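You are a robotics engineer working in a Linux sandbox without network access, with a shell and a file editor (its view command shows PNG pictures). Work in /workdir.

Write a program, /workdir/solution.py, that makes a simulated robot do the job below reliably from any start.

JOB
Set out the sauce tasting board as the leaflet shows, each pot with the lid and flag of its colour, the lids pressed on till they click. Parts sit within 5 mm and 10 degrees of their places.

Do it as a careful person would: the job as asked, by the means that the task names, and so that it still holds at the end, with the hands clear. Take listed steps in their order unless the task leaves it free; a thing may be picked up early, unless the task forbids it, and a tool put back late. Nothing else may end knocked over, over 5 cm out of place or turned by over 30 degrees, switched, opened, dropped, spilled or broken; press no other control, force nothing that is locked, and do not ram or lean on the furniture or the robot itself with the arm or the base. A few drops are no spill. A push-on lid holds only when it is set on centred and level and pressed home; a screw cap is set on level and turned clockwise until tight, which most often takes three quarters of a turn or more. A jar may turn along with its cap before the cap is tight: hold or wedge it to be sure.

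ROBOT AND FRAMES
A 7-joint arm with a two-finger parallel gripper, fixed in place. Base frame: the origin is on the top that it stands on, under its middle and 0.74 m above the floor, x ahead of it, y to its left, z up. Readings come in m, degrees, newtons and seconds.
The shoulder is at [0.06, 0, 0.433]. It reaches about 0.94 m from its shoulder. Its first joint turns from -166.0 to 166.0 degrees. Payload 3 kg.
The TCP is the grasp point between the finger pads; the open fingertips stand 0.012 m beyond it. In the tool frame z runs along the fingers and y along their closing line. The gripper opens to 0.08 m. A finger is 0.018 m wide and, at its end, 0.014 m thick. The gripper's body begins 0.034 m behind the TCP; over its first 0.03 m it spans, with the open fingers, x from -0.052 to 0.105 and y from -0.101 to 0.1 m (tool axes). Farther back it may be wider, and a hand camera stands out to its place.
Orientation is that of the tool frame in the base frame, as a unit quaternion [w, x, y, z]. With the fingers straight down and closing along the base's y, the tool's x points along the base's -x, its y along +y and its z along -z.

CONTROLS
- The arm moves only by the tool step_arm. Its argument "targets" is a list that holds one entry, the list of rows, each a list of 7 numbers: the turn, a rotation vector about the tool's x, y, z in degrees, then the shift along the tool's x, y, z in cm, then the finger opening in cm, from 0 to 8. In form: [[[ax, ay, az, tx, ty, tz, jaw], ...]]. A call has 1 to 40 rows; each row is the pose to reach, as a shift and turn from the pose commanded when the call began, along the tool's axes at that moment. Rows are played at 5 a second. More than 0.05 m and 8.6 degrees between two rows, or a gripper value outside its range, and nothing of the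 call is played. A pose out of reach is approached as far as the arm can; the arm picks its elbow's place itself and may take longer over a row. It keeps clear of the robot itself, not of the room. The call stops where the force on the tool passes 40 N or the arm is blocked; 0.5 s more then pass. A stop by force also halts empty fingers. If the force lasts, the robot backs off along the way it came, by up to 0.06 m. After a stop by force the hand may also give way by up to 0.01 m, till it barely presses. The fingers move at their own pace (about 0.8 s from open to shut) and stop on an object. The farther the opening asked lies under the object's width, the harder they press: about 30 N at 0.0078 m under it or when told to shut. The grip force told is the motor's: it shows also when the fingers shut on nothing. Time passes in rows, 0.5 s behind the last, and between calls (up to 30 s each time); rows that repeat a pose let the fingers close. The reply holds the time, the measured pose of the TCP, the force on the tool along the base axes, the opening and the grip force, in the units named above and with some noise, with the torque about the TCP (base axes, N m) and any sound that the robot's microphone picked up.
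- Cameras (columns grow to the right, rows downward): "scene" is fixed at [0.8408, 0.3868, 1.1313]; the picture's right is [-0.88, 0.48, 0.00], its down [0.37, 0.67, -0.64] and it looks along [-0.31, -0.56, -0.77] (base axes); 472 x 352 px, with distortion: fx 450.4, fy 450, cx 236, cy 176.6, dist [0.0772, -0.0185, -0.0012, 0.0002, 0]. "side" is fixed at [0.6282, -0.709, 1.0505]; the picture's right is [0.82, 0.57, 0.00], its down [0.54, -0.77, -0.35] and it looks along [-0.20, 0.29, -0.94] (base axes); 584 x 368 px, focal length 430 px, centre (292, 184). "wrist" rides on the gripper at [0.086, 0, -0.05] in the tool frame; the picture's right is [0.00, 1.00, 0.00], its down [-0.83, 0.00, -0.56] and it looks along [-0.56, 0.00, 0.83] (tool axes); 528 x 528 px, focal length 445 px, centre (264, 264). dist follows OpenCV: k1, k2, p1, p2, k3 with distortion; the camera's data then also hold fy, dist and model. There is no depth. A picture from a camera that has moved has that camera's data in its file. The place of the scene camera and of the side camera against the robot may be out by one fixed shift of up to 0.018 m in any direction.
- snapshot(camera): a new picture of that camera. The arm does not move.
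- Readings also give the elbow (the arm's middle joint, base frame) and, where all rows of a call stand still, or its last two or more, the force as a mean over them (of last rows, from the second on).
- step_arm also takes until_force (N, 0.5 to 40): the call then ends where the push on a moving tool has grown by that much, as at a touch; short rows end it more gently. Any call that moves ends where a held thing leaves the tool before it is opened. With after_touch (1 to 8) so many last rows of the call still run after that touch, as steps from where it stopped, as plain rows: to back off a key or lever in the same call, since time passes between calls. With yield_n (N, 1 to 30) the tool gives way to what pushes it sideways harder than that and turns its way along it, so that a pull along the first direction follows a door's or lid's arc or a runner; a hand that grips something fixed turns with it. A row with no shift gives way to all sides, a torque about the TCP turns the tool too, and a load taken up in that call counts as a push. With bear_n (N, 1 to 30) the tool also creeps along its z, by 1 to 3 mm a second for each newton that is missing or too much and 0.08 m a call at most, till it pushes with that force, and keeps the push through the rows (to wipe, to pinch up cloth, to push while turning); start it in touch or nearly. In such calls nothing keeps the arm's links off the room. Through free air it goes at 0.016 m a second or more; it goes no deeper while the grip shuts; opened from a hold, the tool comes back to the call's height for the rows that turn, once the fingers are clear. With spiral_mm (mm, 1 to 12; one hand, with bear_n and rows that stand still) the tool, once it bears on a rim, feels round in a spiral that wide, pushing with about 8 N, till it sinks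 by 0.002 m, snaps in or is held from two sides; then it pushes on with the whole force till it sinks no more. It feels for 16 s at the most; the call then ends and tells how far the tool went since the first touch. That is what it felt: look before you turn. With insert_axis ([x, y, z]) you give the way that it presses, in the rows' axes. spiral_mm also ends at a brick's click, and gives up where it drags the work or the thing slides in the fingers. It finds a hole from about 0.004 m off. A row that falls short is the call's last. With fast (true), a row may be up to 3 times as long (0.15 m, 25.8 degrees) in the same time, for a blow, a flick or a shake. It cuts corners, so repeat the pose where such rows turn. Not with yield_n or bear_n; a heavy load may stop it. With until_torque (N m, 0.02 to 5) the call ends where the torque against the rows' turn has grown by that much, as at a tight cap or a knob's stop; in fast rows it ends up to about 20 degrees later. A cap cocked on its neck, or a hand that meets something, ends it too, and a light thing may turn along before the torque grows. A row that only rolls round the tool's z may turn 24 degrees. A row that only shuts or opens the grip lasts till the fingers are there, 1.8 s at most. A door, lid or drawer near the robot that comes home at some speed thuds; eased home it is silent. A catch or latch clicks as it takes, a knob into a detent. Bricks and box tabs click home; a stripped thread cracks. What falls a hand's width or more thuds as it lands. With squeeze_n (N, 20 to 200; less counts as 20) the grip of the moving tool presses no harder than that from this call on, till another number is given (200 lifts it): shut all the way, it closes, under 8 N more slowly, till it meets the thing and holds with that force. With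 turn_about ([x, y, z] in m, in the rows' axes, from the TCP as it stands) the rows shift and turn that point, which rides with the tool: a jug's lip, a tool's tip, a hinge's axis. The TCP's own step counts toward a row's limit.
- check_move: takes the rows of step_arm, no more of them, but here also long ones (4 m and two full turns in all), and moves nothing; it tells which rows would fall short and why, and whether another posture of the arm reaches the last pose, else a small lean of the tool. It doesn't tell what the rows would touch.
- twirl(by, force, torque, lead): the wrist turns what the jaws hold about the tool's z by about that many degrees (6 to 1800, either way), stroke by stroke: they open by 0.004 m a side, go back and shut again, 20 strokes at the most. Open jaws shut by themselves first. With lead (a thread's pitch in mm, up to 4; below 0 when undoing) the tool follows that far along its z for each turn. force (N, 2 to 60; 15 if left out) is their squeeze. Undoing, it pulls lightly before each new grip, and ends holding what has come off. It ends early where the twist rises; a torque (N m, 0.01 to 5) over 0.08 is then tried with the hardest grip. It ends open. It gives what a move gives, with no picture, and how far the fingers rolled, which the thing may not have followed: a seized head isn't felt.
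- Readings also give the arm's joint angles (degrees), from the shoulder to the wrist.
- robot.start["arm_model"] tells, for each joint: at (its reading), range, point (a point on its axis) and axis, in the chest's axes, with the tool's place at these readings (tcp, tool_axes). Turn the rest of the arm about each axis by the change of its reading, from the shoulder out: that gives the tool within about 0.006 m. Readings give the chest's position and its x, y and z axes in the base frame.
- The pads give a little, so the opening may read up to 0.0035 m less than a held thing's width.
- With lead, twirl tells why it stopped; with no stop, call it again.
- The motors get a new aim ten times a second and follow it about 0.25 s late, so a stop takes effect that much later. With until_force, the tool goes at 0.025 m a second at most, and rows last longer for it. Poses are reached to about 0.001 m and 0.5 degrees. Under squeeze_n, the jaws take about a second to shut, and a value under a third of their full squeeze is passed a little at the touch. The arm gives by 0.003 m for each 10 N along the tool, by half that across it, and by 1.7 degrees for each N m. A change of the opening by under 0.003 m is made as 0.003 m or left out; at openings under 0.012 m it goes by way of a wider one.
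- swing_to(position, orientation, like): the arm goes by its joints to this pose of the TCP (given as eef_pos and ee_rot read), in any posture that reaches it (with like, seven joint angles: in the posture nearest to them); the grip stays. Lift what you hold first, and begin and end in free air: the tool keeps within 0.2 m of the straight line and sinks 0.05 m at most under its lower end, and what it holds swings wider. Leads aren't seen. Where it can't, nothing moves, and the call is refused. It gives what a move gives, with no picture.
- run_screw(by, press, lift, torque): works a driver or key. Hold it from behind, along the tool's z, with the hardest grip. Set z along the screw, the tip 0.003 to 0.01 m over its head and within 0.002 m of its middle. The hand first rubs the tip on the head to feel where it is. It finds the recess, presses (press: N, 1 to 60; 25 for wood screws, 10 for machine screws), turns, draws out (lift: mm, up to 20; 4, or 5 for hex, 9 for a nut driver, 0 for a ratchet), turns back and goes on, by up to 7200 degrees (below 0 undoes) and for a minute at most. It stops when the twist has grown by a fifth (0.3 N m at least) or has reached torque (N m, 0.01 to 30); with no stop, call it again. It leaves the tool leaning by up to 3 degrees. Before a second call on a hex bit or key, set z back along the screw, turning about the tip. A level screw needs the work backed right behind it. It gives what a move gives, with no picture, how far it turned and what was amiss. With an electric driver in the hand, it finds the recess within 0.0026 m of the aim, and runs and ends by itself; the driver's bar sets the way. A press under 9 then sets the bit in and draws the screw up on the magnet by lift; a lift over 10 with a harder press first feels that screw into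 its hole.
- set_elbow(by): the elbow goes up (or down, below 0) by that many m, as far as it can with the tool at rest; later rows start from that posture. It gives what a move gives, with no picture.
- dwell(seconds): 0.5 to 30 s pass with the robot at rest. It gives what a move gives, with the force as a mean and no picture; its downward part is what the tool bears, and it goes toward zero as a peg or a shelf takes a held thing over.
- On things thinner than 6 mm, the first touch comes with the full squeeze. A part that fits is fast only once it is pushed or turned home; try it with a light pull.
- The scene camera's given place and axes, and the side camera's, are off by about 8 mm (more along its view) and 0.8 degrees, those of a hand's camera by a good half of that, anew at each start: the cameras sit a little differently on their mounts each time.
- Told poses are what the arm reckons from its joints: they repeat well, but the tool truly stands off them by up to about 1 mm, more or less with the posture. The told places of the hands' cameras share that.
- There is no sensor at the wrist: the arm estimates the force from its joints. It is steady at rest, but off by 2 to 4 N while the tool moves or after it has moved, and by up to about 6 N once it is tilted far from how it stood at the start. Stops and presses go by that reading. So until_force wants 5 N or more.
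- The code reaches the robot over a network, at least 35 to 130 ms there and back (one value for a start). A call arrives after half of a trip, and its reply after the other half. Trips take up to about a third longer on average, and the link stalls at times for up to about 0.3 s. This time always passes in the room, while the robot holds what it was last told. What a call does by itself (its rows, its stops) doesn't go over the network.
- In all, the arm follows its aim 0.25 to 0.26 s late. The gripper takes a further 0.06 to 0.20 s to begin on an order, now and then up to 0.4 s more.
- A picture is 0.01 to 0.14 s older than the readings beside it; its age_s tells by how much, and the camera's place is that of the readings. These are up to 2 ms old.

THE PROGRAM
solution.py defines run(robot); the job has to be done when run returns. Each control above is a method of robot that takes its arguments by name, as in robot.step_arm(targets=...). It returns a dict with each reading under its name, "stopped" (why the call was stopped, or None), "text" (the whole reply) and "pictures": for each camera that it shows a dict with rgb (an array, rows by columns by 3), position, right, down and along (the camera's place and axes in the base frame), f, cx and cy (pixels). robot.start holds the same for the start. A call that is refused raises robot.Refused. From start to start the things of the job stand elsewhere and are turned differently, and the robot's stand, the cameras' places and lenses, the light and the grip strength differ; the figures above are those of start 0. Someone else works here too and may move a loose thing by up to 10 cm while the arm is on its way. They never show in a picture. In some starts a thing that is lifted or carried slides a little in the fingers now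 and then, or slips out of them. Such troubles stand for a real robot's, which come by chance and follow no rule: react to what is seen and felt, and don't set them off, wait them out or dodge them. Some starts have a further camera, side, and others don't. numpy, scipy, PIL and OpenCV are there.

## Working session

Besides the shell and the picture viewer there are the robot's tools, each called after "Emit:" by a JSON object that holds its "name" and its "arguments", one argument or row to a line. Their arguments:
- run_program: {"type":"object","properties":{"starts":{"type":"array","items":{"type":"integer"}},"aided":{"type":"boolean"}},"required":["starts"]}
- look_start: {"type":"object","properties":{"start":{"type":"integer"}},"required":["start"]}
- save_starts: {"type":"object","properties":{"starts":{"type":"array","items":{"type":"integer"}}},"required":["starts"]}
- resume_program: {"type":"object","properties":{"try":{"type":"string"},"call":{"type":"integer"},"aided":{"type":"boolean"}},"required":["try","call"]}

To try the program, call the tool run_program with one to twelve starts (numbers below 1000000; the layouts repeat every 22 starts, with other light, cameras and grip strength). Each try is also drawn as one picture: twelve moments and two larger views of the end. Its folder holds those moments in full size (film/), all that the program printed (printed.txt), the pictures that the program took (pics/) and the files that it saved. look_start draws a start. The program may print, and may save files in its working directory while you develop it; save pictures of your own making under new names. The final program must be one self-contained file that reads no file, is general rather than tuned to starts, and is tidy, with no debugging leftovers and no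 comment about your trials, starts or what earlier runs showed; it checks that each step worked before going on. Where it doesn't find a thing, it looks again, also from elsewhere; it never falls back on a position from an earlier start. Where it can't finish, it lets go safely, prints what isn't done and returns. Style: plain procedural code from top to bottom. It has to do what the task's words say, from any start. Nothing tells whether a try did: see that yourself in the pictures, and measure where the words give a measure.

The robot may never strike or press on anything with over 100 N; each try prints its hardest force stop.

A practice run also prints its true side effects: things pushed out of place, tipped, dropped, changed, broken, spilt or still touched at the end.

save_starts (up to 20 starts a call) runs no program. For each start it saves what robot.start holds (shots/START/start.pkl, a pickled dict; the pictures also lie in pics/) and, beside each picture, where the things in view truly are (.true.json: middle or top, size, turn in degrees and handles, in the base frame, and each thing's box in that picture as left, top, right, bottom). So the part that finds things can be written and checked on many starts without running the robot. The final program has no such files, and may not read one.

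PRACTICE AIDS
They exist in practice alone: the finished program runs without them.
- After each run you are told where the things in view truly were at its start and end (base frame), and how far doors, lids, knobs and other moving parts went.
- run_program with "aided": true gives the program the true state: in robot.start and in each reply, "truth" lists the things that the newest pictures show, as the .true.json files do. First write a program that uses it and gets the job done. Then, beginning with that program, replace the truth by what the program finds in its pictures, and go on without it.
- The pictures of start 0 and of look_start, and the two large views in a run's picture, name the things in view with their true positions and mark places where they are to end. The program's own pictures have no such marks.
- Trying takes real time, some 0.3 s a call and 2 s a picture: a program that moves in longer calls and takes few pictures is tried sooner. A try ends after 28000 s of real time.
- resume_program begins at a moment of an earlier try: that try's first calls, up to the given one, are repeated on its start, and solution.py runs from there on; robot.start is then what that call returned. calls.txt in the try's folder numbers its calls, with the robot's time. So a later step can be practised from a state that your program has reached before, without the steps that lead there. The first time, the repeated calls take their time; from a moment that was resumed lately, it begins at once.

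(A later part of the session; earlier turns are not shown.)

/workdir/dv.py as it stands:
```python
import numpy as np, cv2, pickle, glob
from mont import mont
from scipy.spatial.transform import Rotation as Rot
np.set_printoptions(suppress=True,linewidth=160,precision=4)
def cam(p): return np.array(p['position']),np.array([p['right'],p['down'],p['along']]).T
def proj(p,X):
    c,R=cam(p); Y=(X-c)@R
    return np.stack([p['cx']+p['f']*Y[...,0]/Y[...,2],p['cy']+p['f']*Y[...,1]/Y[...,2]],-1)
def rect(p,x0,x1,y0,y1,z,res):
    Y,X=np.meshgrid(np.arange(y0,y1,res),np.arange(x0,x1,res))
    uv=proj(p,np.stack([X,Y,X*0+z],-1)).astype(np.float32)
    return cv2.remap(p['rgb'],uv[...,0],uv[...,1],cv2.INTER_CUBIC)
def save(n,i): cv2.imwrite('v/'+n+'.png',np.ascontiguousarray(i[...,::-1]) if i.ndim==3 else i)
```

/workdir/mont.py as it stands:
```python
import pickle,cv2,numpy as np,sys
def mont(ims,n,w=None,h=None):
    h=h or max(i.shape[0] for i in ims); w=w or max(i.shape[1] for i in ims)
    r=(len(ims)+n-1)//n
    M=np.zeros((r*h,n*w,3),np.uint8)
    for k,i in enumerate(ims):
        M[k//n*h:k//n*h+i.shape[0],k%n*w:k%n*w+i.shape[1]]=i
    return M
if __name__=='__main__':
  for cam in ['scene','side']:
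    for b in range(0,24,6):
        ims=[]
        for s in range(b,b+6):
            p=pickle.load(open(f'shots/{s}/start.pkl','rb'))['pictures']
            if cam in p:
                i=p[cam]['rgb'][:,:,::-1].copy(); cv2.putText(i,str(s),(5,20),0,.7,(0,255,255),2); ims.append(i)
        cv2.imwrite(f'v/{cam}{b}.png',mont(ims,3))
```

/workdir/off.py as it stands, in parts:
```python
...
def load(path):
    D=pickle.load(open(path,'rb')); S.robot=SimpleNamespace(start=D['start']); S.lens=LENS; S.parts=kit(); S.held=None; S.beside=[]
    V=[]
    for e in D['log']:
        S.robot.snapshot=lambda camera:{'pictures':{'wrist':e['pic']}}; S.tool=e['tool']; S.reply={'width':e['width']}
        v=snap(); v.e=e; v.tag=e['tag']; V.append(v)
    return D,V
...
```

Emit:
{"name": "run_program", "arguments": {
  "starts": [300,301,302,303,304,305,306,307,308,309,310]
}}

```text
start 300: the program ran to its end; ended at 660 s after 372 calls; force stops 0; side effects: none; picture: runs/029_start300/film.png
truly, at the start (base frame, m): maple sauce pot middle [0.505, -0.728, 0.031], turned -15.0 degrees; yellow flag middle [0.49, -0.326, 0.05], turned 90.0 degrees; ginger sauce pot middle [0.308, -0.599, 0.031], turned 72.0 degrees; orange flag middle [0.49, -0.462, 0.05], turned 90.0 degrees; chilli sauce pot middle [0.513, -0.559, 0.031], turned 117.0 degrees; red flag middle [0.49, -0.258, 0.05], turned 90.0 degrees; herb sauce pot middle [0.236, -0.588, 0.031], turned 177.0 degrees; green flag middle [0.49, -0.394, 0.05], turned 90.0 degrees; celery cup middle [0.333, -0.799, 0.021], turned 23.0 degrees; carrot cup middle [0.233, -0.687, 0.055], turned -85.0 degrees; board handle middle [0.288, -0.12, 0.046], turned 90.0 degrees; board handle middle [0.288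, -0.04, 0.046], turned 90.0 degrees; yellow pot lid middle [0.405, -0.123, 0.016], turned 90.0 degrees; orange pot lid middle [0.495, -0.123, 0.016], turned 90.0 degrees; red pot lid middle [0.407, 0.016, 0.016], turned -144.0 degrees; green pot lid middle [0.532, 0.014, 0.012], turned 36.0 degrees
truly, at the end (base frame, m): maple sauce pot middle [0.366, -0.468, 0.043], turned 112.0 degrees; yellow flag middle [0.321, -0.468, 0.062], turned -90.0 degrees; ginger sauce pot middle [0.368, -0.396, 0.043], turned 35.0 degrees; orange flag middle [0.321, -0.396, 0.062], turned 90.0 degrees; chilli sauce pot middle [0.366, -0.324, 0.043], turned 145.0 degrees; red flag middle [0.319, -0.324, 0.062], turned -90.0 degrees; herb sauce pot middle [0.366, -0.252, 0.043], turned -99.0 degrees; green flag middle [0.319, -0.255, 0.062], turned 90.0 degrees; celery cup middle [0.276, -0.432, 0.067], turned 36.0 degrees; carrot cup middle [0.276, -0.288, 0.067], turned -52.0 degrees; board handle middle [0.326, -0.204, 0.058], turned 90.0 degrees; board handle middle [0.325, -0.516, 0.058], turned -90.0 degrees; yellow pot lid middle [0.366, -0.468, 0.062], turned -151.0 degrees; orange pot lid middle [0.368, -0.396, 0.062], turned 28.0 degrees; red pot lid middle [0.366, -0.324, 0.062], turned 173.0 degrees; green pot lid middle [0.366, -0.252, 0.062], turned 82.0 degrees
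The board is set out.

start 301: the program ran to its end; ended at 683 s after 372 calls; force stops 0; side effects: none; picture: runs/029_start301/film.png
truly, at the start (base frame, m): maple sauce pot middle [0.453, -0.725, 0.031], turned 48.0 degrees; yellow flag middle [0.44, -0.326, 0.05], turned 90.0 degrees; ginger sauce pot middle [0.33, -0.69, 0.031], turned 124.0 degrees; orange flag middle [0.44, -0.462, 0.05], turned 90.0 degrees; chilli sauce pot middle [0.468, -0.526, 0.031], turned 94.0 degrees; red flag middle [0.44, -0.258, 0.05], turned 90.0 degrees; herb sauce pot middle [0.387, -0.6, 0.031], turned -138.0 degrees; green flag middle [0.44, -0.394, 0.05], turned 90.0 degrees; celery cup middle [0.254, -0.616, 0.055], turned -92.0 degrees; carrot cup middle [0.23, -0.723, 0.055], turned -173.0 degrees; board handle middle [0.238, -0.12, 0.046], turned 90.0 degrees; board handle middle [0.238, -0.04, 0.046], turned 90.0 degrees; yellow pot lid middle [0.355, -0.123, 0.016], turned 90.0 degrees; orange pot lid middle [0.445, -0.123, 0.016], turned 90.0 degrees; red pot lid middle [0.368, -0.009, 0.016], turned 120.0 degrees; green pot lid middle [0.488, -0.036, 0.016], turned -20.0 degrees
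truly, at the end (base frame, m): maple sauce pot middle [0.316, -0.468, 0.043], turned -124.0 degrees; yellow flag middle [0.267, -0.468, 0.062], turned -90.0 degrees; ginger sauce pot middle [0.317, -0.396, 0.043], turned -110.0 degrees; orange flag middle [0.267, -0.396, 0.062], turned 90.0 degrees; chilli sauce pot middle [0.318, -0.324, 0.043], turned 119.0 degrees; red flag middle [0.267, -0.324, 0.062], turned 90.0 degrees; herb sauce pot middle [0.317, -0.252, 0.043], turned -169.0 degrees; green flag middle [0.27, -0.252, 0.062], turned -91.0 degrees; celery cup middle [0.227, -0.433, 0.067], turned -19.0 degrees; carrot cup middle [0.227, -0.288, 0.067], turned -163.0 degrees; board handle middle [0.275, -0.204, 0.058], turned 90.0 degrees; board handle middle [0.275, -0.516, 0.058], turned -90.0 degrees; yellow pot lid middle [0.316, -0.468, 0.062], turned -156.0 degrees; orange pot lid middle [0.317, -0.396, 0.062], turned 21.0 degrees; red pot lid middle [0.318, -0.324, 0.062], turned 68.0 degrees; green pot lid middle [0.317, -0.252, 0.062], turned -81.0 degrees
The green flag slipped out of the fingers.
The board is set out.

start 302: the program ran to its end; ended at 1023 s after 506 calls; force stops 0; side effects: none; picture: runs/029_start302/film.png
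truly, at the start (base frame, m): maple sauce pot middle [0.485, -0.72, 0.031], turned -77.0 degrees; yellow flag middle [0.44, -0.326, 0.05], turned 90.0 degrees; ginger sauce pot middle [0.345, -0.685, 0.031], turned 90.0 degrees; orange flag middle [0.44, -0.462, 0.05], turned 90.0 degrees; chilli sauce pot middle [0.524, -0.567, 0.022], turned -84.0 degrees; red flag middle [0.44, -0.258, 0.05], turned 90.0 degrees; herb sauce pot middle [0.236, -0.613, 0.031], turned 92.0 degrees; green flag middle [0.44, -0.394, 0.05], turned 90.0 degrees; celery cup middle [0.102, -0.698, 0.022], turned -95.0 degrees; carrot cup middle [0.375, -0.597, 0.055], turned -28.0 degrees; board handle middle [0.238, -0.12, 0.046], turned 90.0 degrees; board handle middle [0.238, -0.04, 0.046], turned 90.0 degrees; yellow pot lid middle [0.355, -0.123, 0.016], turned 90.0 degrees; orange pot lid middle [0.48, -0.113, 0.016], turned -1.0 degrees; red pot lid middle [0.367, 0.009, 0.016], turned 5.0 degrees; green pot lid middle [0.495, -0.027, 0.014], turned 71.0 degrees
truly, at the end (base frame, m): maple sauce pot middle [0.317, -0.468, 0.043], turned 151.0 degrees; yellow flag middle [0.44, -0.326, 0.05], turned 90.0 degrees; ginger sauce pot middle [0.32, -0.655, 0.031], turned -127.0 degrees; orange flag middle [0.441, -0.462, 0.05], turned 90.0 degrees; chilli sauce pot middle [0.318, -0.324, 0.043], turned 127.0 degrees; red flag middle [0.44, -0.258, 0.05], turned 90.0 degrees; herb sauce pot middle [0.317, -0.253, 0.043], turned 81.0 degrees; green flag middle [0.43, -0.181, 0.012], turned -90.0 degrees; celery cup middle [0.102, -0.698, 0.022], turned -95.0 degrees; carrot cup middle [0.385, -0.438, 0.055], turned -42.0 degrees; board handle middle [0.238, -0.12, 0.046], turned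 90.0 degrees; board handle middle [0.238, -0.04, 0.046], turned 90.0 degrees; yellow pot lid middle [0.355, -0.123, 0.016], turned 90.0 degrees; orange pot lid middle [0.48, -0.113, 0.016], turned -1.0 degrees; red pot lid middle [0.367, 0.009, 0.016], turned 5.0 degrees; green pot lid middle [0.496, -0.027, 0.014], turned 71.0 degrees
The orange pot slipped out of the fingers.
The red pot slipped out of the fingers.
The orange cup slipped out of the fingers.
Not done: orange pot, yellow lid, orange lid, red lid, green lid, yellow flag, orange flag, red flag, green flag, green cup, orange cup, black handle, black handle

start 303: the program ran to its end; ended at 635 s after 345 calls; force stops 0; side effects: none; picture: runs/029_start303/film.png
truly, at the start (base frame, m): maple sauce pot middle [0.393, -0.685, 0.031], turned -87.0 degrees; yellow flag middle [0.49, -0.326, 0.05], turned 90.0 degrees; ginger sauce pot middle [0.451, -0.529, 0.031], turned 98.0 degrees; orange flag middle [0.49, -0.462, 0.05], turned 90.0 degrees; chilli sauce pot middle [0.558, -0.367, 0.026], turned -16.0 degrees; red flag middle [0.49, -0.258, 0.05], turned 90.0 degrees; herb sauce pot middle [0.279, -0.693, 0.031], turned -99.0 degrees; green flag middle [0.49, -0.394, 0.05], turned 90.0 degrees; celery cup middle [0.29, -0.597, 0.055], turned 90.0 degrees; carrot cup middle [0.525, -0.585, 0.055], turned 120.0 degrees; board handle middle [0.288, -0.12, 0.046], turned 90.0 degrees; board handle middle [0.288, -0.04, 0.046], turned 90.0 degrees; yellow pot lid middle [0.386, -0.112, 0.016], turned 177.0 degrees; orange pot lid middle [0.534, -0.177, 0.016], turned -56.0 degrees; red pot lid middle [0.411, 0.031, 0.013], turned 116.0 degrees; green pot lid middle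 [0.518, 0.012, 0.014], turned -156.0 degrees
truly, at the end (base frame, m): maple sauce pot middle [0.367, -0.468, 0.043], turned -90.0 degrees; yellow flag middle [0.319, -0.468, 0.062], turned -90.0 degrees; ginger sauce pot middle [0.367, -0.397, 0.043], turned 49.0 degrees; orange flag middle [0.317, -0.397, 0.062], turned 90.0 degrees; chilli sauce pot middle [0.367, -0.324, 0.043], turned 136.0 degrees; red flag middle [0.317, -0.324, 0.062], turned -90.0 degrees; herb sauce pot middle [0.367, -0.252, 0.043], turned -32.0 degrees; green flag middle [0.319, -0.252, 0.062], turned 90.0 degrees; celery cup middle [0.277, -0.433, 0.067], turned 138.0 degrees; carrot cup middle [0.277, -0.289, 0.067], turned -39.0 degrees; board handle middle [0.324, -0.516, 0.058], turned -90.0 degrees; board handle middle [0.324, -0.204, 0.058], turned 90.0 degrees; yellow pot lid middle [0.367, -0.468, 0.062], turned -7.0 degrees; orange pot lid middle [0.367, -0.397, 0.062], turned -112.0 degrees; red pot lid middle [0.367, -0.324, 0.062], turned -114.0 degrees; green pot lid middle [0.367, -0.252, 0.062], turned -127.0 degrees
The board is set out.

start 304: the program ran to its end; ended at 721 s after 366 calls; force stops 0; side effects: none; picture: runs/029_start304/film.png
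truly, at the start (base frame, m): maple sauce pot middle [0.41, -0.004, 0.031], turned -137.0 degrees; yellow flag middle [0.39, 0.324, 0.05], turned 90.0 degrees; ginger sauce pot middle [0.236, -0.063, 0.031], turned 74.0 degrees; orange flag middle [0.39, 0.188, 0.05], turned 90.0 degrees; chilli sauce pot middle [0.456, 0.158, 0.026], turned -63.0 degrees; red flag middle [0.39, 0.392, 0.05], turned 90.0 degrees; herb sauce pot middle [0.472, 0.258, 0.022], turned -88.0 degrees; green flag middle [0.39, 0.256, 0.05], turned 90.0 degrees; celery cup middle [0.215, 0.022, 0.055], turned -166.0 degrees; carrot cup middle [0.349, 0.174, 0.055], turned -6.0 degrees; board handle middle [0.188, 0.53, 0.046], turned 90.0 degrees; board handle middle [0.188, 0.61, 0.046], turned 90.0 degrees; yellow pot lid middle [0.32, 0.556, 0.016], turned 1.0 degrees; orange pot lid middle [0.447, 0.438, 0.014], turned 10.0 degrees; red pot lid middle [0.246, 0.682, 0.013], turned 156.0 degrees; green pot lid middle [0.366, 0.678, 0.014], turned 63.0 degrees
truly, at the end (base frame, m): maple sauce pot middle [0.267, 0.182, 0.043], turned -15.0 degrees; yellow flag middle [0.217, 0.183, 0.062], turned 90.0 degrees; ginger sauce pot middle [0.266, 0.254, 0.043], turned -169.0 degrees; orange flag middle [0.219, 0.254, 0.062], turned 90.0 degrees; chilli sauce pot middle [0.266, 0.326, 0.043], turned -152.0 degrees; red flag middle [0.219, 0.326, 0.062], turned 90.0 degrees; herb sauce pot middle [0.267, 0.398, 0.043], turned 91.0 degrees; green flag middle [0.219, 0.398, 0.062], turned 90.0 degrees; celery cup middle [0.177, 0.218, 0.067], turned -127.0 degrees; carrot cup middle [0.177, 0.362, 0.067], turned 100.0 degrees; board handle middle [0.225, 0.134, 0.058], turned -90.0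 degrees; board handle middle [0.226, 0.446, 0.058], turned 90.0 degrees; yellow pot lid middle [0.267, 0.182, 0.062], turned 71.0 degrees; orange pot lid middle [0.266, 0.254, 0.062], turned -89.0 degrees; red pot lid middle [0.266, 0.326, 0.062], turned -38.0 degrees; green pot lid middle [0.267, 0.398, 0.062], turned 59.0 degrees
The board is set out.

start 305: the program ran to its end; ended at 647 s after 343 calls; force stops 0; side effects: none; picture: runs/029_start305/film.png
truly, at the start (base frame, m): maple sauce pot middle [0.482, -0.691, 0.031], turned 156.0 degrees; yellow flag middle [0.44, -0.326, 0.05], turned 90.0 degrees; ginger sauce pot middle [0.482, -0.46, 0.031], turned 0.0 degrees; orange flag middle [0.44, -0.462, 0.05], turned 90.0 degrees; chilli sauce pot middle [0.295, -0.574, 0.031], turned 8.0 degrees; red flag middle [0.44, -0.258, 0.05], turned 90.0 degrees; herb sauce pot middle [0.337, -0.649, 0.031], turned 6.0 degrees; green flag middle [0.44, -0.394, 0.05], turned 90.0 degrees; celery cup middle [0.178, -0.665, 0.055], turned -158.0 degrees; carrot cup middle [0.317, -0.738, 0.055], turned -42.0 degrees; board handle middle [0.238, -0.12, 0.046], turned 90.0 degrees; board handle middle [0.238, -0.04, 0.046], turned 90.0 degrees; yellow pot lid middle [0.355, -0.123, 0.016], turned 90.0 degrees; orange pot lid middle [0.483, -0.153, 0.016], turned -71.0 degrees; red pot lid middle [0.503, 0.033, 0.011], turned 106.0 degrees; green pot lid middle [0.453, -0.068, 0.016], turned 14.0 degrees
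truly, at the end (base frame, m): maple sauce pot middle [0.317, -0.468, 0.043], turned 137.0 degrees; yellow flag middle [0.267, -0.469, 0.062], turned -90.0 degrees; ginger sauce pot middle [0.317, -0.396, 0.043], turned -106.0 degrees; orange flag middle [0.267, -0.396, 0.062], turned 90.0 degrees; chilli sauce pot middle [0.318, -0.324, 0.043], turned 58.0 degrees; red flag middle [0.271, -0.324, 0.062], turned 90.0 degrees; herb sauce pot middle [0.316, -0.252, 0.043], turned -72.0 degrees; green flag middle [0.271, -0.252, 0.062], turned 90.0 degrees; celery cup middle [0.226, -0.432, 0.067], turned -135.0 degrees; carrot cup middle [0.227, -0.289, 0.067], turned -99.0 degrees; board handle middle [0.275, -0.516, 0.058], turned 90.0 degrees; board handle middle [0.275, -0.205, 0.058], turned 90.0 degrees; yellow pot lid middle [0.317, -0.468, 0.062], turned 26.0 degrees; orange pot lid middle [0.317, -0.396, 0.062], turned -132.0 degrees; red pot lid middle [0.318, -0.324, 0.062], turned 26.0 degrees; green pot lid middle [0.316, -0.252, 0.062], turned -35.0 degrees
The board is set out.

start 306: the program ran to its end; ended at 766 s after 407 calls; force stops 0; side effects: none; picture: runs/029_start306/film.png
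truly, at the start (base frame, m): maple sauce pot middle [0.532, -0.703, 0.031], turned -69.0 degrees; yellow flag middle [0.49, -0.326, 0.05], turned 90.0 degrees; ginger sauce pot middle [0.439, -0.72, 0.031], turned -73.0 degrees; orange flag middle [0.49, -0.462, 0.05], turned 90.0 degrees; chilli sauce pot middle [0.492, -0.534, 0.031], turned 49.0 degrees; red flag middle [0.49, -0.258, 0.05], turned 90.0 degrees; herb sauce pot middle [0.272, -0.577, 0.031], turned 14.0 degrees; green flag middle [0.49, -0.394, 0.05], turned 90.0 degrees; celery cup middle [0.294, -0.785, 0.021], turned -20.0 degrees; carrot cup middle [0.171, -0.682, 0.021], turned 69.0 degrees; board handle middle [0.288, -0.12, 0.046], turned 90.0 degrees; board handle middle [0.288, -0.04, 0.046], turned 90.0 degrees; yellow pot lid middle [0.429, -0.141, 0.016], turned -72.0 degrees; orange pot lid middle [0.526, -0.148, 0.016], turned -81.0 degrees; red pot lid middle [0.405, -0.033, 0.016], turned 90.0 degrees; green pot lid middle [0.487, 0.034, 0.013], turned -81.0 degrees
truly, at the end (base frame, m): maple sauce pot middle [0.367, -0.468, 0.043], turned 38.0 degrees; yellow flag middle [0.319, -0.468, 0.062], turned -90.0 degrees; ginger sauce pot middle [0.368, -0.397, 0.043], turned -55.0 degrees; orange flag middle [0.319, -0.396, 0.062], turned 90.0 degrees; chilli sauce pot middle [0.367, -0.324, 0.043], turned 57.0 degrees; red flag middle [0.321, -0.324, 0.062], turned -90.0 degrees; herb sauce pot middle [0.367, -0.251, 0.043], turned 50.0 degrees; green flag middle [0.32, -0.252, 0.062], turned 90.0 degrees; celery cup middle [0.277, -0.433, 0.067], turned -117.0 degrees; carrot cup middle [0.278, -0.288, 0.067], turned 34.0 degrees; board handle middle [0.325, -0.204,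 0.058], turned 90.0 degrees; board handle middle [0.325, -0.516, 0.058], turned -90.0 degrees; yellow pot lid middle [0.367, -0.468, 0.062], turned -155.0 degrees; orange pot lid middle [0.368, -0.397, 0.062], turned -148.0 degrees; red pot lid middle [0.367, -0.324, 0.062], turned -131.0 degrees; green pot lid middle [0.367, -0.251, 0.062], turned -74.0 degrees
The board is set out.

start 307: the program ran to its end; ended at 745 s after 386 calls; force stops 0; side effects: none; picture: runs/029_start307/film.png
truly, at the start (base frame, m): maple sauce pot middle [0.433, -0.736, 0.031], turned 60.0 degrees; yellow flag middle [0.49, -0.376, 0.05], turned 90.0 degrees; ginger sauce pot middle [0.315, -0.736, 0.031], turned -11.0 degrees; orange flag middle [0.49, -0.512, 0.05], turned 90.0 degrees; chilli sauce pot middle [0.578, -0.415, 0.022], turned 94.0 degrees; red flag middle [0.49, -0.308, 0.05], turned 90.0 degrees; herb sauce pot middle [0.285, -0.631, 0.031], turned 33.0 degrees; green flag middle [0.49, -0.444, 0.05], turned 90.0 degrees; celery cup middle [0.164, -0.755, 0.021], turned -100.0 degrees; carrot cup middle [0.472, -0.59, 0.055], turned 85.0 degrees; board handle middle [0.288, -0.17, 0.046], turned 90.0 degrees; board handle middle [0.288, -0.09, 0.046], turned 90.0 degrees; yellow pot lid middle [0.551, -0.25, 0.013], turned 87.0 degrees; orange pot lid middle [0.55, -0.144, 0.013], turned 95.0 degrees; red pot lid middle [0.423, -0.187, 0.016], turned -90.0 degrees; green pot lid middle [0.485, -0.037, 0.016], turned -14.0 degrees
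truly, at the end (base frame, m): maple sauce pot middle [0.367, -0.519, 0.043], turned -93.0 degrees; yellow flag middle [0.319, -0.518, 0.062], turned -90.0 degrees; ginger sauce pot middle [0.368, -0.446, 0.043], turned 4.0 degrees; orange flag middle [0.317, -0.447, 0.062], turned 90.0 degrees; chilli sauce pot middle [0.367, -0.374, 0.043], turned -43.0 degrees; red flag middle [0.319, -0.374, 0.062], turned -90.0 degrees; herb sauce pot middle [0.367, -0.303, 0.043], turned 89.0 degrees; green flag middle [0.319, -0.302, 0.062], turned 90.0 degrees; celery cup middle [0.277, -0.483, 0.067], turned 121.0 degrees; carrot cup middle [0.278, -0.338, 0.067], turned -70.0 degrees; board handle middle [0.325, -0.254, 0.058], turned 90.0 degrees; board handle middle [0.325, -0.566, 0.058], turned 90.0 degrees; yellow pot lid middle [0.367, -0.519, 0.062], turned 38.0 degrees; orange pot lid middle [0.368, -0.446, 0.062], turned 68.0 degrees; red pot lid middle [0.367, -0.374, 0.062], turned -156.0 degrees; green pot lid middle [0.367, -0.303, 0.062], turned -7.0 degrees
The green pot slipped out of the fingers.
The board is set out.

start 308: the program ran to its end; ended at 697 s after 370 calls; force stops 0; side effects: none; picture: runs/029_start308/film.png
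truly, at the start (base frame, m): maple sauce pot middle [0.464, -0.655, 0.031], turned 17.0 degrees; yellow flag middle [0.44, -0.326, 0.05], turned 90.0 degrees; ginger sauce pot middle [0.379, -0.736, 0.031], turned 34.0 degrees; orange flag middle [0.44, -0.462, 0.05], turned 90.0 degrees; chilli sauce pot middle [0.505, -0.358, 0.027], turned 142.0 degrees; red flag middle [0.44, -0.258, 0.05], turned 90.0 degrees; herb sauce pot middle [0.345, -0.597, 0.031], turned 90.0 degrees; green flag middle [0.44, -0.394, 0.05], turned 90.0 degrees; celery cup middle [0.18, -0.792, 0.021], turned -160.0 degrees; carrot cup middle [0.209, -0.673, 0.055], turned 3.0 degrees; board handle middle [0.238, -0.12, 0.046], turned 90.0 degrees; board handle middle [0.238, -0.04, 0.046], turned 90.0 degrees; yellow pot lid middle [0.447, -0.154, 0.016], turned -176.0 degrees; orange pot lid middle [0.495, -0.268, 0.014], turned 157.0 degrees; red pot lid middle [0.304, 0.023, 0.015], turned 1.0 degrees; green pot lid middle [0.47, 0.027, 0.013], turned -78.0 degrees
truly, at the end (base frame, m): maple sauce pot middle [0.317, -0.468, 0.043], turned 23.0 degrees; yellow flag middle [0.269, -0.466, 0.062], turned -90.0 degrees; ginger sauce pot middle [0.316, -0.396, 0.043], turned 22.0 degrees; orange flag middle [0.269, -0.396, 0.062], turned 90.0 degrees; chilli sauce pot middle [0.317, -0.324, 0.043], turned -69.0 degrees; red flag middle [0.269, -0.324, 0.062], turned 90.0 degrees; herb sauce pot middle [0.318, -0.252, 0.043], turned 68.0 degrees; green flag middle [0.269, -0.252, 0.062], turned 90.0 degrees; celery cup middle [0.226, -0.432, 0.067], turned 178.0 degrees; carrot cup middle [0.228, -0.288, 0.067], turned 20.0 degrees; board handle middle [0.274, -0.516, 0.058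], turned 90.0 degrees; board handle middle [0.275, -0.204, 0.058], turned 90.0 degrees; yellow pot lid middle [0.317, -0.468, 0.062], turned 112.0 degrees; orange pot lid middle [0.316, -0.396, 0.062], turned -49.0 degrees; red pot lid middle [0.317, -0.324, 0.062], turned -146.0 degrees; green pot lid middle [0.318, -0.252, 0.062], turned -35.0 degrees
The board is set out.

start 309: the program ran to its end; ended at 770 s after 394 calls; force stops 0; side effects: none; picture: runs/029_start309/film.png
truly, at the start (base frame, m): maple sauce pot middle [0.523, -0.675, 0.022], turned -77.0 degrees; yellow flag middle [0.44, -0.326, 0.05], turned 90.0 degrees; ginger sauce pot middle [0.322, -0.688, 0.031], turned 162.0 degrees; orange flag middle [0.44, -0.462, 0.05], turned 90.0 degrees; chilli sauce pot middle [0.507, -0.508, 0.026], turned 121.0 degrees; red flag middle [0.44, -0.258, 0.05], turned 90.0 degrees; herb sauce pot middle [0.408, -0.604, 0.031], turned -5.0 degrees; green flag middle [0.44, -0.394, 0.05], turned 90.0 degrees; celery cup middle [0.423, -0.529, 0.055], turned -8.0 degrees; carrot cup middle [0.204, -0.663, 0.055], turned -166.0 degrees; board handle middle [0.238, -0.12, 0.046], turned 90.0 degrees; board handle middle [0.238, -0.04, 0.046], turned 90.0 degrees; yellow pot lid middle [0.355, -0.123, 0.016], turned 90.0 degrees; orange pot lid middle [0.506, -0.221, 0.012], turned 36.0 degrees; red pot lid middle [0.403, 0.013, 0.016], turned -109.0 degrees; green pot lid middle [0.485, 0.028, 0.012], turned -1.0 degrees
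truly, at the end (base frame, m): maple sauce pot middle [0.317, -0.468, 0.043], turned -52.0 degrees; yellow flag middle [0.267, -0.468, 0.062], turned -90.0 degrees; ginger sauce pot middle [0.318, -0.395, 0.043], turned -166.0 degrees; orange flag middle [0.268, -0.396, 0.062], turned 90.0 degrees; chilli sauce pot middle [0.317, -0.323, 0.043], turned -74.0 degrees; red flag middle [0.272, -0.323, 0.062], turned 90.0 degrees; herb sauce pot middle [0.318, -0.252, 0.043], turned 108.0 degrees; green flag middle [0.269, -0.252, 0.062], turned 90.0 degrees; celery cup middle [0.228, -0.432, 0.067], turned -23.0 degrees; carrot cup middle [0.228, -0.288, 0.067], turned 130.0 degrees; board handle middle [0.277, -0.204, 0.058], turned 90.0 degrees; board handle middle [0.274, -0.516, 0.058], turned -90.0 degrees; yellow pot lid middle [0.317, -0.468, 0.062], turned 20.0 degrees; orange pot lid middle [0.318, -0.395, 0.062], turned 20.0 degrees; red pot lid middle [0.317, -0.323, 0.062], turned -167.0 degrees; green pot lid middle [0.318, -0.252, 0.062], turned 64.0 degrees
The yellow pot slipped out of the fingers.
The board is set out.

start 310: the program ran to its end; ended at 720 s after 388 calls; force stops 0; side effects: none; picture: runs/029_start310/film.png
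truly, at the start (base frame, m): maple sauce pot middle [0.45, -0.722, 0.031], turned -170.0 degrees; yellow flag middle [0.44, -0.326, 0.05], turned 90.0 degrees; ginger sauce pot middle [0.319, -0.687, 0.031], turned 35.0 degrees; orange flag middle [0.44, -0.462, 0.05], turned 90.0 degrees; chilli sauce pot middle [0.504, -0.574, 0.027], turned -112.0 degrees; red flag middle [0.44, -0.258, 0.05], turned 90.0 degrees; herb sauce pot middle [0.156, -0.638, 0.027], turned -173.0 degrees; green flag middle [0.44, -0.394, 0.05], turned 90.0 degrees; celery cup middle [0.24, -0.597, 0.055], turned 90.0 degrees; carrot cup middle [0.208, -0.722, 0.055], turned -131.0 degrees; board handle middle [0.238, -0.12, 0.046], turned 90.0 degrees; board handle middle [0.238, -0.04, 0.046], turned 90.0 degrees; yellow pot lid middle [0.355, -0.123, 0.016], turned 90.0 degrees; orange pot lid middle [0.471, -0.165, 0.016], turned 145.0 degrees; red pot lid middle [0.355, -0.033, 0.016], turned 90.0 degrees; green pot lid middle [0.445, -0.001, 0.016], turned 147.0 degrees
truly, at the end (base frame, m): maple sauce pot middle [0.317, -0.469, 0.043], turned 73.0 degrees; yellow flag middle [0.269, -0.469, 0.062], turned -90.0 degrees; ginger sauce pot middle [0.317, -0.396, 0.043], turned 40.0 degrees; orange flag middle [0.269, -0.397, 0.062], turned 90.0 degrees; chilli sauce pot middle [0.318, -0.324, 0.043], turned -77.0 degrees; red flag middle [0.269, -0.324, 0.062], turned 90.0 degrees; herb sauce pot middle [0.318, -0.252, 0.043], turned -117.0 degrees; green flag middle [0.267, -0.253, 0.062], turned 90.0 degrees; celery cup middle [0.227, -0.432, 0.067], turned 115.0 degrees; carrot cup middle [0.227, -0.288, 0.067], turned 179.0 degrees; board handle middle [0.275, -0.516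, 0.058], turned -90.0 degrees; board handle middle [0.276, -0.205, 0.058], turned 90.0 degrees; yellow pot lid middle [0.317, -0.469, 0.062], turned 54.0 degrees; orange pot lid middle [0.317, -0.396, 0.062], turned 77.0 degrees; red pot lid middle [0.318, -0.324, 0.062], turned 10.0 degrees; green pot lid middle [0.318, -0.252, 0.062], turned 36.0 degrees
The green lid slipped out of the fingers.
The board is set out.
```

View /workdir/runs/029_start302/film.png

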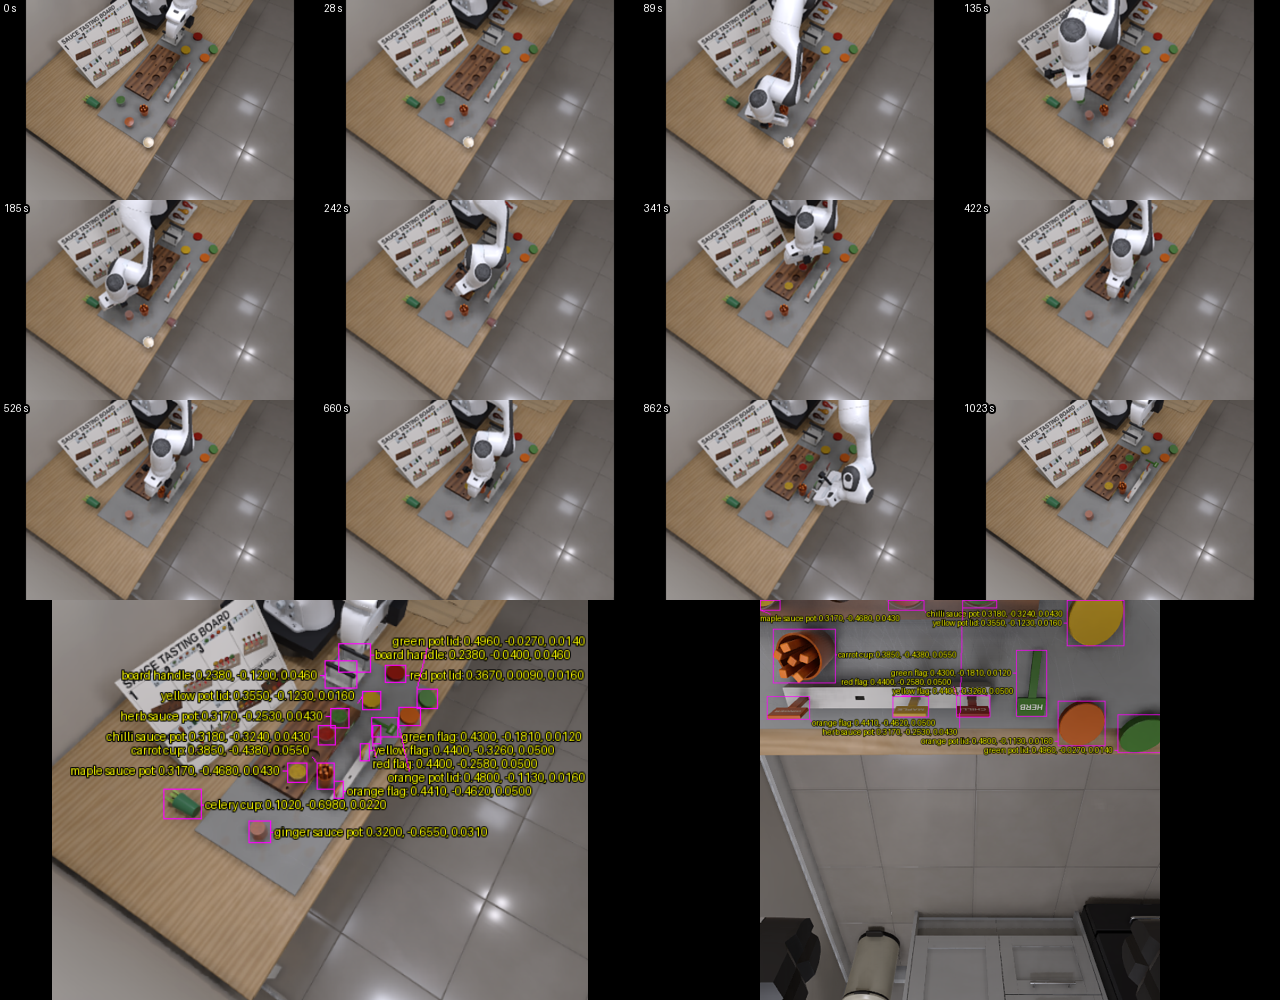

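```bash
cd /workdir; head -3 runs/029_start302/calls.txt | cut -c1-300; grep -n "squeeze" runs/029_start302/calls.txt | cut -c1-260
```

```text
1 1.8 s step_arm
2 2.0 s check_move
3 5.2 s step_arm
```

```bash
cd /workdir && cat > t73.py <<'E'
import json,glob,sys,cv2,numpy as np
from dv import mont,save
run=sys.argv[1]; P=np.array(list(map(float,sys.argv[2].split(',')))); a,b=int(sys.argv[3]),int(sys.argv[4])
ims=[]
for f in sorted(glob.glob(f'runs/{run}/pics/*_wrist.png'),key=lambda f:int(f.split('/')[-1].split('_')[0])):
    k=int(f.split('/')[-1].split('_')[0])
    if not a<=k<=b: continue
    c=json.load(open(f[:-4]+'.json')); d=P-np.array(c['position']); z=d@np.array(c['along'])
    u=c['cx']+c['f']*d@np.array(c['right'])/z; v=c['cy']+c['f']*d@np.array(c['down'])/z
    if z>0 and 10<u<518 and 10<v<518:
        s=220/(c['f']*.2/z); i=cv2.warpAffine(cv2.imread(f)[...,::-1],np.array([[s,0,110-s*u],[0,s,110-s*v]]),(220,220),flags=cv2.INTER_CUBIC)
        cv2.putText(i,str(k),(5,15),0,.5,(255,255,0)); ims.append(i)
print(len(ims)); save('a',mont(ims[:28],7))
E
python3 t73.py 029_start302 0.32,-0.655,0.03 0 400; ls runs/029_start302/pics/*wrist.png | wc -l
```

```text
23
119
```

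View /workdir/v/a.png

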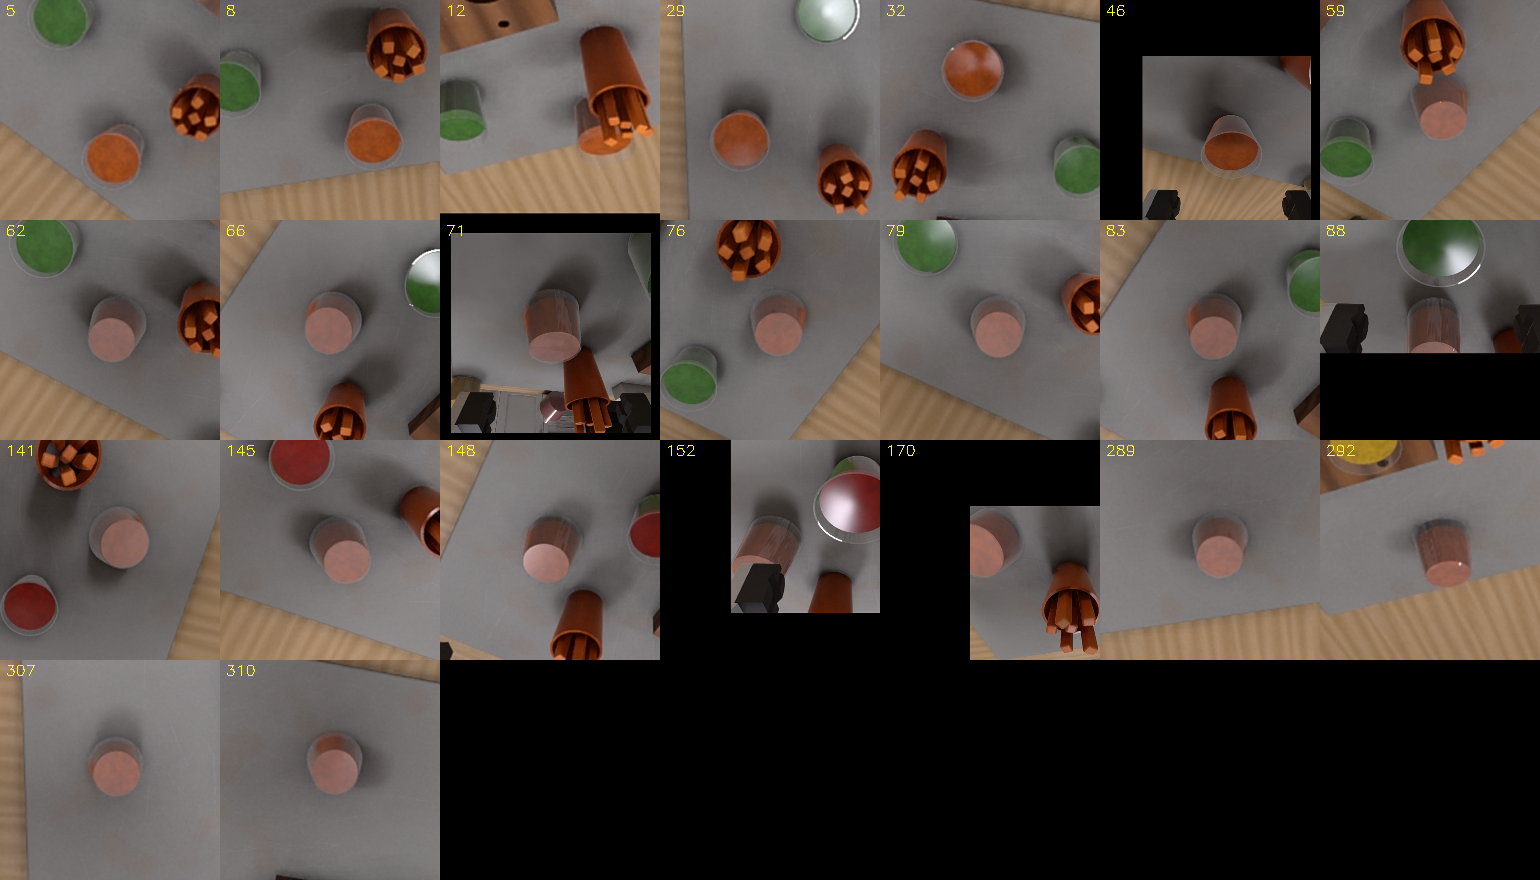

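```bash
cd /workdir && sed -n 1,248p src/d_parts.py
```

```text
# ---------------------------------------------------------------- finding the parts

# The share of a part's outline that has to lie on edges for it to count as seen.
LEAST_FIT = {"pot": 0.46, "lid": 0.75, "cup": 0.54, "flag": 0.58, "handle": 0.55}


def rim_lines(radius, z, outward, upward):
    lines = loop_lines(ring(radius, z), 0.0025)
    return np.c_[lines, outward * lines[:, :2] / radius, np.full(len(lines), upward)]


FLAG_CORNERS = ((0.0044, 0.0009, 1, -0.25), (0.0044, 0.0009, 1, -0.3), (0.0178, 0.0562, 1, 0),
                (0.0178, 0.0798, 1, 0), (0.0178, 0.0798, 0, 1))

# Rims and corners that show only from close by: rows of point, direction and the side that they are seen from.
DETAILS = {"pot": np.vstack([rim_lines(0.0255, 0.042, 0, 1), rim_lines(0.0243, 0.042, 0, 1)]),
           "lid": np.zeros((0, 9)),
           "cup": np.vstack([rim_lines(0.023, 0.06, 1, 0), rim_lines(0.021, 0.06, 1, 0)]),
           "flag": np.array([[x, side * y, z, 1, 0, 0, 0, side * out, up]
                             for x in np.linspace(-0.001, 0.001, 6) for side in (1, -1) for y, z, out, up in FLAG_CORNERS]),
           "handle": np.vstack([rim_lines(0.007, 0.052 * end, 0, end) for end in (1, -1)]) @ np.kron(np.eye(3), BAR[:3, :3].T)
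           + 0.064 * np.eye(9)[2]}

# The inner rim that shows on top of a lid that lies upside down.
HOLLOW = loop_lines(ring(0.0255, 0.011), 0.003)


def outline(view, kind, pose, spacing=0.003, floor=-1.0):
    """The part's visible outline and rims in its own frame, less what is sunk under the floor."""
    def around(body):
        hull = cv2.convexHull(project(view, apply(pose, body)).astype(np.float32), returnPoints=False)
        return loop_lines(body[hull[:, 0]], spacing)

    main, *others = map(around, BODIES[kind])
    pixels, normals = drawn(view, pose, main)
    others = [lines[(drawn(view, pose, lines)[0] @ normals.T - (pixels * normals).sum(1)).max(1) > 2] for lines in others]
    seen_from, details = apply(inv(pose), eye(view)), DETAILS[kind]
    if kind in ROUND:
        foot, top = RIMS[kind]
        others += [around(top)] if seen_from[2] > top[0, 2] else [around(foot)] if seen_from[2] < 0 else []
    if norm(seen_from) < 0.25:
        others.append(details[((seen_from - details[:, :3]) * details[:, 6:]).sum(1) > 0, :6])
    lines = np.vstack([main, *others])
    heights = apply(pose, lines[:, :3])[:, 2]
    return lines[heights >= min(floor, np.median(heights))]


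def part_model(kind, pose=None):
    """A model for settle. Given a pose, it leaves out what a well, slot or rack hides there."""
    floor = -1.0
    if pose is not None and tilt(pose) < 15:
        floor = max([-1.0] + [2 * body.half[2] - 1 for body in supports()[2:] if distance(pose[:3, 3], body) < -0.004])
    return lambda view, at: outline(view, kind, at, 0.0025, floor)


def showing(views, point):
    """The pictures that show the point, the nearest first."""
    views = [view for view in views if sample(view.mask, project(view, point + ring(0.015, 0, 6))).mean() > 0.45]
    return sorted(views, key=lambda view: norm(eye(view) - point))


def ball(reach, step):
    points = grid(-reach, reach, -reach, reach, -reach, reach, 1.001 * step)
    return points[norm(points, axis=1) < reach + step / 2]


def rough_poses(part, views, poses, slides, step, count):
    """The slid poses whose outlines fit edges and colour best and that are not sunk in the table."""
    centre = heart(part.kind, poses[0])
    match = np.array([-9.0 * (apply(pose, FILLING[part.kind])[:, 2].min() + slides[:, 2] < -0.005) for pose in poses])
    for view in views:
        moves = (project(view, centre + slides) - project(view, centre)).astype(np.float32)[:, None]
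        blur = max(1.0, round(0.4 * step * view.f / norm(centre - eye(view))))
        like = cv2.GaussianBlur(likeness(view, part.colour), (0, 0), 1.5 * blur)
        borders = [cv2.Sobel(like, cv2.CV_32F, *order, scale=-0.4 * blur) for order in ((1, 0), (0, 1))]
        cues = np.dstack([edge_map(view, blur), *borders]) * view.mask[..., None]
        for k, pose in enumerate(poses):
            pixels, normals = drawn(view, pose, outline(view, part.kind, pose, 0.007))
            seen = sample(cues, pixels.astype(np.float32) + moves).reshape(len(slides), -1)
            match[k] += seen @ np.c_[doubled(normals), normals].astype(np.float32).ravel() / len(pixels)
    best = []
    while len(best) < count and match.max() > -np.inf:
        k, at = np.unravel_index(match.argmax(), match.shape)
        best.append(shift(*slides[at]) @ poses[k])
        match[k, norm(slides - slides[at], axis=1) < 0.013] = -np.inf
    return best


def fitness(part, views, pose):
    """How far the fit at this pose exceeds the least that is believed: by edges, colour and resting on something."""
    core = apply(pose, (UP * HEART[part.kind] + FILLING[part.kind][:3 * len(BODIES[part.kind][0])]) / 2)
    colour = np.mean([sample(likeness(view, part.colour), project(view, core)).mean() for view in views])
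    coloured = min(1, colour / (0.55 if part.kind == "handle" else 0.12))
    points, centre, twin = apply(pose, FILLING[part.kind]), heart(part.kind, pose), partner(part, part.kind)
    table, mat, *others = gaps(points, obstacles(but=part))
    _, food, leaflet = gaps(points, S.beside)
    resting = min(table, mat, food + 0.01, leaflet + 0.008) > -0.006 and min(table, mat, *others) < 0.006
    taken = twin and twin.pose is not None and norm(heart(twin.kind, twin.pose) - centre) < 0.012
    possible = resting and not taken and len(showing(views, centre)) > 1
    return on_edges(part_model(part.kind, pose), views, pose) * coloured * possible - LEAST_FIT[part.kind]


def rolled(pose, angles):
    """A handle's pose turned about its bar."""
    return [pose @ BAR @ turn(z=angle) @ inv(BAR) for angle in angles]


def mask_all_before(part, centre, views):
    set_masks(views, lambda view, other: other is not part and (
        other is S.held or norm(heart(other.kind, other.pose) - eye(view)) < norm(centre - eye(view))))


def fit(part, views, poses, reach):
    """The fitness of the best pose near any of the given ones, and that pose."""
    centre = heart(part.kind, poses[0])
    mask_all_before(part, centre, views)
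    views, slack = showing(views, centre)[:6], [5, 5, 5, 15, 15, 0.1 if part.kind in ROUND else 15]
    if len(views) < 2:
        return -1, None

    def best_of(starts):
        settled = [settle(part_model(part.kind, pose), views, pose, pose @ shift(z=HEART[part.kind]), slack) for pose in starts]
        return max(((fitness(part, views, pose), pose) for pose in settled), key=first_item)

    rough = rough_poses(part, views[:4], poses, ball(reach, 0.006), 0.006, 24)
    best = best_of(rough_poses(part, views, rough, ball(0.006, 0.002), 0.002, 7) + poses[:1])
    if part.kind == "handle" and best[0] > -0.15:
        others = rough_poses(part, views, rolled(best[1], range(0, 360, 4)), ball(0.002, 0.002), 0.002, 5)
        best = max(best, best_of(others), key=first_item)
    return best


def attitudes(kind, leans=range(0, 181, 18)):
    """Ways that a part may stand or lie, at most 18 degrees apart."""
    return [turn(z=heading) @ turn(y=lean) @ turn(z=roll) for lean in leans
            for heading in np.linspace(0, 360, 1 + int(20 * np.sin(np.radians(lean)) ** 0.6), endpoint=False)
            for roll in ([0] if kind in ROUND else range(0, 180, 30))]


def usual_attitudes(kind):
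    """Upright, tipped by the mat's edge or on its side; flags and handles as a rack holds them."""
    leans = {"pot": (0, 20, 82), "lid": (0, 10, 20), "cup": (0, 18, 86)}
    return attitudes(kind, leans[kind]) if kind in ROUND else [stood_up(S.station)]


def colour_spots(views, colour):
    """Places beside the known parts where the pictures agree on a colour, the clearest first."""
    set_masks(views, lambda view, part: True)
    space = np.array([sheet_of(S.station @ shift(-0.54, -0.66), 169, 277, 0.005, z) for z in np.arange(0.002, 0.11, 0.006)])
    agreed = ndimage.gaussian_filter(agreement(views, colour, space) ** 2, 1.5)
    peaks = (agreed == ndimage.maximum_filter(agreed, 7)) & (agreed > 0.01)
    return space[peaks][np.argsort(-agreed[peaks])]


def believe(part, pose):
    """Notes a part's pose: upright if nearly so, and resting on what is just under it."""
    if part.kind == "lid" and tilt(pose) > 90:
        pose = pose @ shift(z=0.0105) @ DOWN
    if tilt(pose) < 4:
        pose = shift(*heart(part.kind, pose)) @ stood_up(pose) @ shift(z=-HEART[part.kind])
    if part.kind == "handle" and tilt(pose) > 60:
        legs, solids = FILLING["handle"][3 * len(BODIES["handle"][0]):], obstacles(but=part)
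        pose = min((other for other in rolled(pose, range(-15, 16)) if gaps(apply(other, legs), solids).min() > -0.0005),
                   key=tilt, default=pose)
    near = [gap for gap in gaps(apply(pose, FILLING[part.kind]), supports()) if abs(gap) < 0.004]
    part.pose = shift(z=-min(near, default=0)) @ pose
    part.hints = [heart(part.kind, part.pose)]


def swap_places(part):
    twin = partner(part, part.kind)
    part.place, twin.place = twin.place, part.place


def rack_spots(kind):
    """Points all along the rack that is made for this kind of part."""
    if kind in ROUND:
        return []
    x0, x1, y0, y1, _, _ = FLAG_RACK if kind == "flag" else HANDLE_RACK
    return [apply(S.station, [(x0 + x1) / 2, y, MAT_TOP + HEART[kind]]) for y in np.arange(y0 + 0.02, y1, 0.07)]


def find_by_colour(part, views, spots, turns):
    """Tries the part at the spots that nothing known accounts for, in its rack and at its place.

    Near misses are kept as hints.
    """
    known, fits, twin = obstacles()[len(supports()):], [], partner(part, part.kind)
    spots, racked = ([spot for spot in some if gaps(spot[None], known).min() > 0.004]
                     for some in (spots, rack_spots(part.kind)))
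    for spot in spots[:7] + racked * (len(turns) == 1) + [heart(part.kind, S.board @ part.place)]:
        fits.append(fit(part, views, [shift(*spot) @ spin @ shift(z=-HEART[part.kind]) for spin in turns], 0.036))
        if fits[-1][0] > 0.1:
            break
    fits.sort(key=first_item, reverse=True)
    part.hints = [heart(part.kind, pose) for score, pose in fits[:3] if score > -0.3]
    if fits[0][0] > 0:
        believe(part, fits[0][1])
        if twin and apart(part.pose, S.board @ twin.place) < 0.01:
            swap_places(part)


def find_parts(views):
    """Brings what is known of the parts up to date with pictures from several sides."""
    for ways in (usual_attitudes, attitudes):
        spots = {}
        for part in sorted(S.parts, key=lambda part: "lid cup flag handle pot".index(part.kind)):
            set_masks(views)
            shown = part.pose is not None and len(showing(views, heart(part.kind, part.pose))) > 2
            if ways is usual_attitudes and shown and not covered(part):
                score, pose = fit(part, views, [part.pose], 0.006)
                if score > -0.1 * in_place(part):
                    believe(part, pose)
                elif pose is not None:
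                    part.pose = None
            if part.pose is None:
                if part.colour not in spots:
                    spots[part.colour] = colour_spots(views, part.colour)
                find_by_colour(part, views, spots[part.colour], ways(part.kind))


def covered(part):
    lids = [other.pose for other in S.parts if other.kind == "lid" and other.pose is not None]
    return part.kind == "pot" and any(norm(heart("lid", pose) - heart("pot", part.pose)) < 0.032 for pose in lids)


def confirm(part):
    """Takes one close picture and refines the part's pose. If it does not show there, the part counts as lost,
    unless it shows faintly and pictures from several sides have already answered that doubt."""
    views, centre = [snap()], heart(part.kind, part.pose)
    mask_all_before(part, centre, views)
    leant, slides = [part.pose], grid(-0.007, 0.007, -0.007, 0.007, 0, 0, 0.001)
    if part.kind == "handle" and tilt(part.pose) < 15 or part.kind == "flag" and in_place(part):
        leans = grid(-7, 7, 0, 0, 0, 0, 1) if part.kind == "handle" else grid(-4, 4, -4, 4, 0, 0, 1)
        leant, slides = [part.pose @ turn(*lean) for lean in leans], slides[norm(slides, axis=1) < 0.0015]
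    poses = [part.pose] + rough_poses(part, views, leant, slides, 0.001, 1)
    slack = [1.5, 1.5, 0.3, 0.5, 0.5, 0.1 if part.kind in ROUND and tilt(part.pose) < 45 else 2]
    poses = [settle(part_model(part.kind, pose), views, pose, shift(*centre), slack) for pose in poses]
    score, pose = max(((on_edges(part_model(part.kind, pose), views, pose), pose) for pose in poses), key=first_item)
    S.dbg = score - LEAST_FIT[part.kind]
    if score > LEAST_FIT[part.kind] - 0.045:
        believe(part, pose)
        part.upside_down = part.kind == "lid" and on_edges(lambda view, at: HOLLOW, views, pose) > 0.33
    elif score < LEAST_FIT[part.kind] / 2 or part.doubted is None or norm(part.doubted - centre) > 0.004:
        part.pose, part.doubted = None, centre
    return part.pose is not None
```

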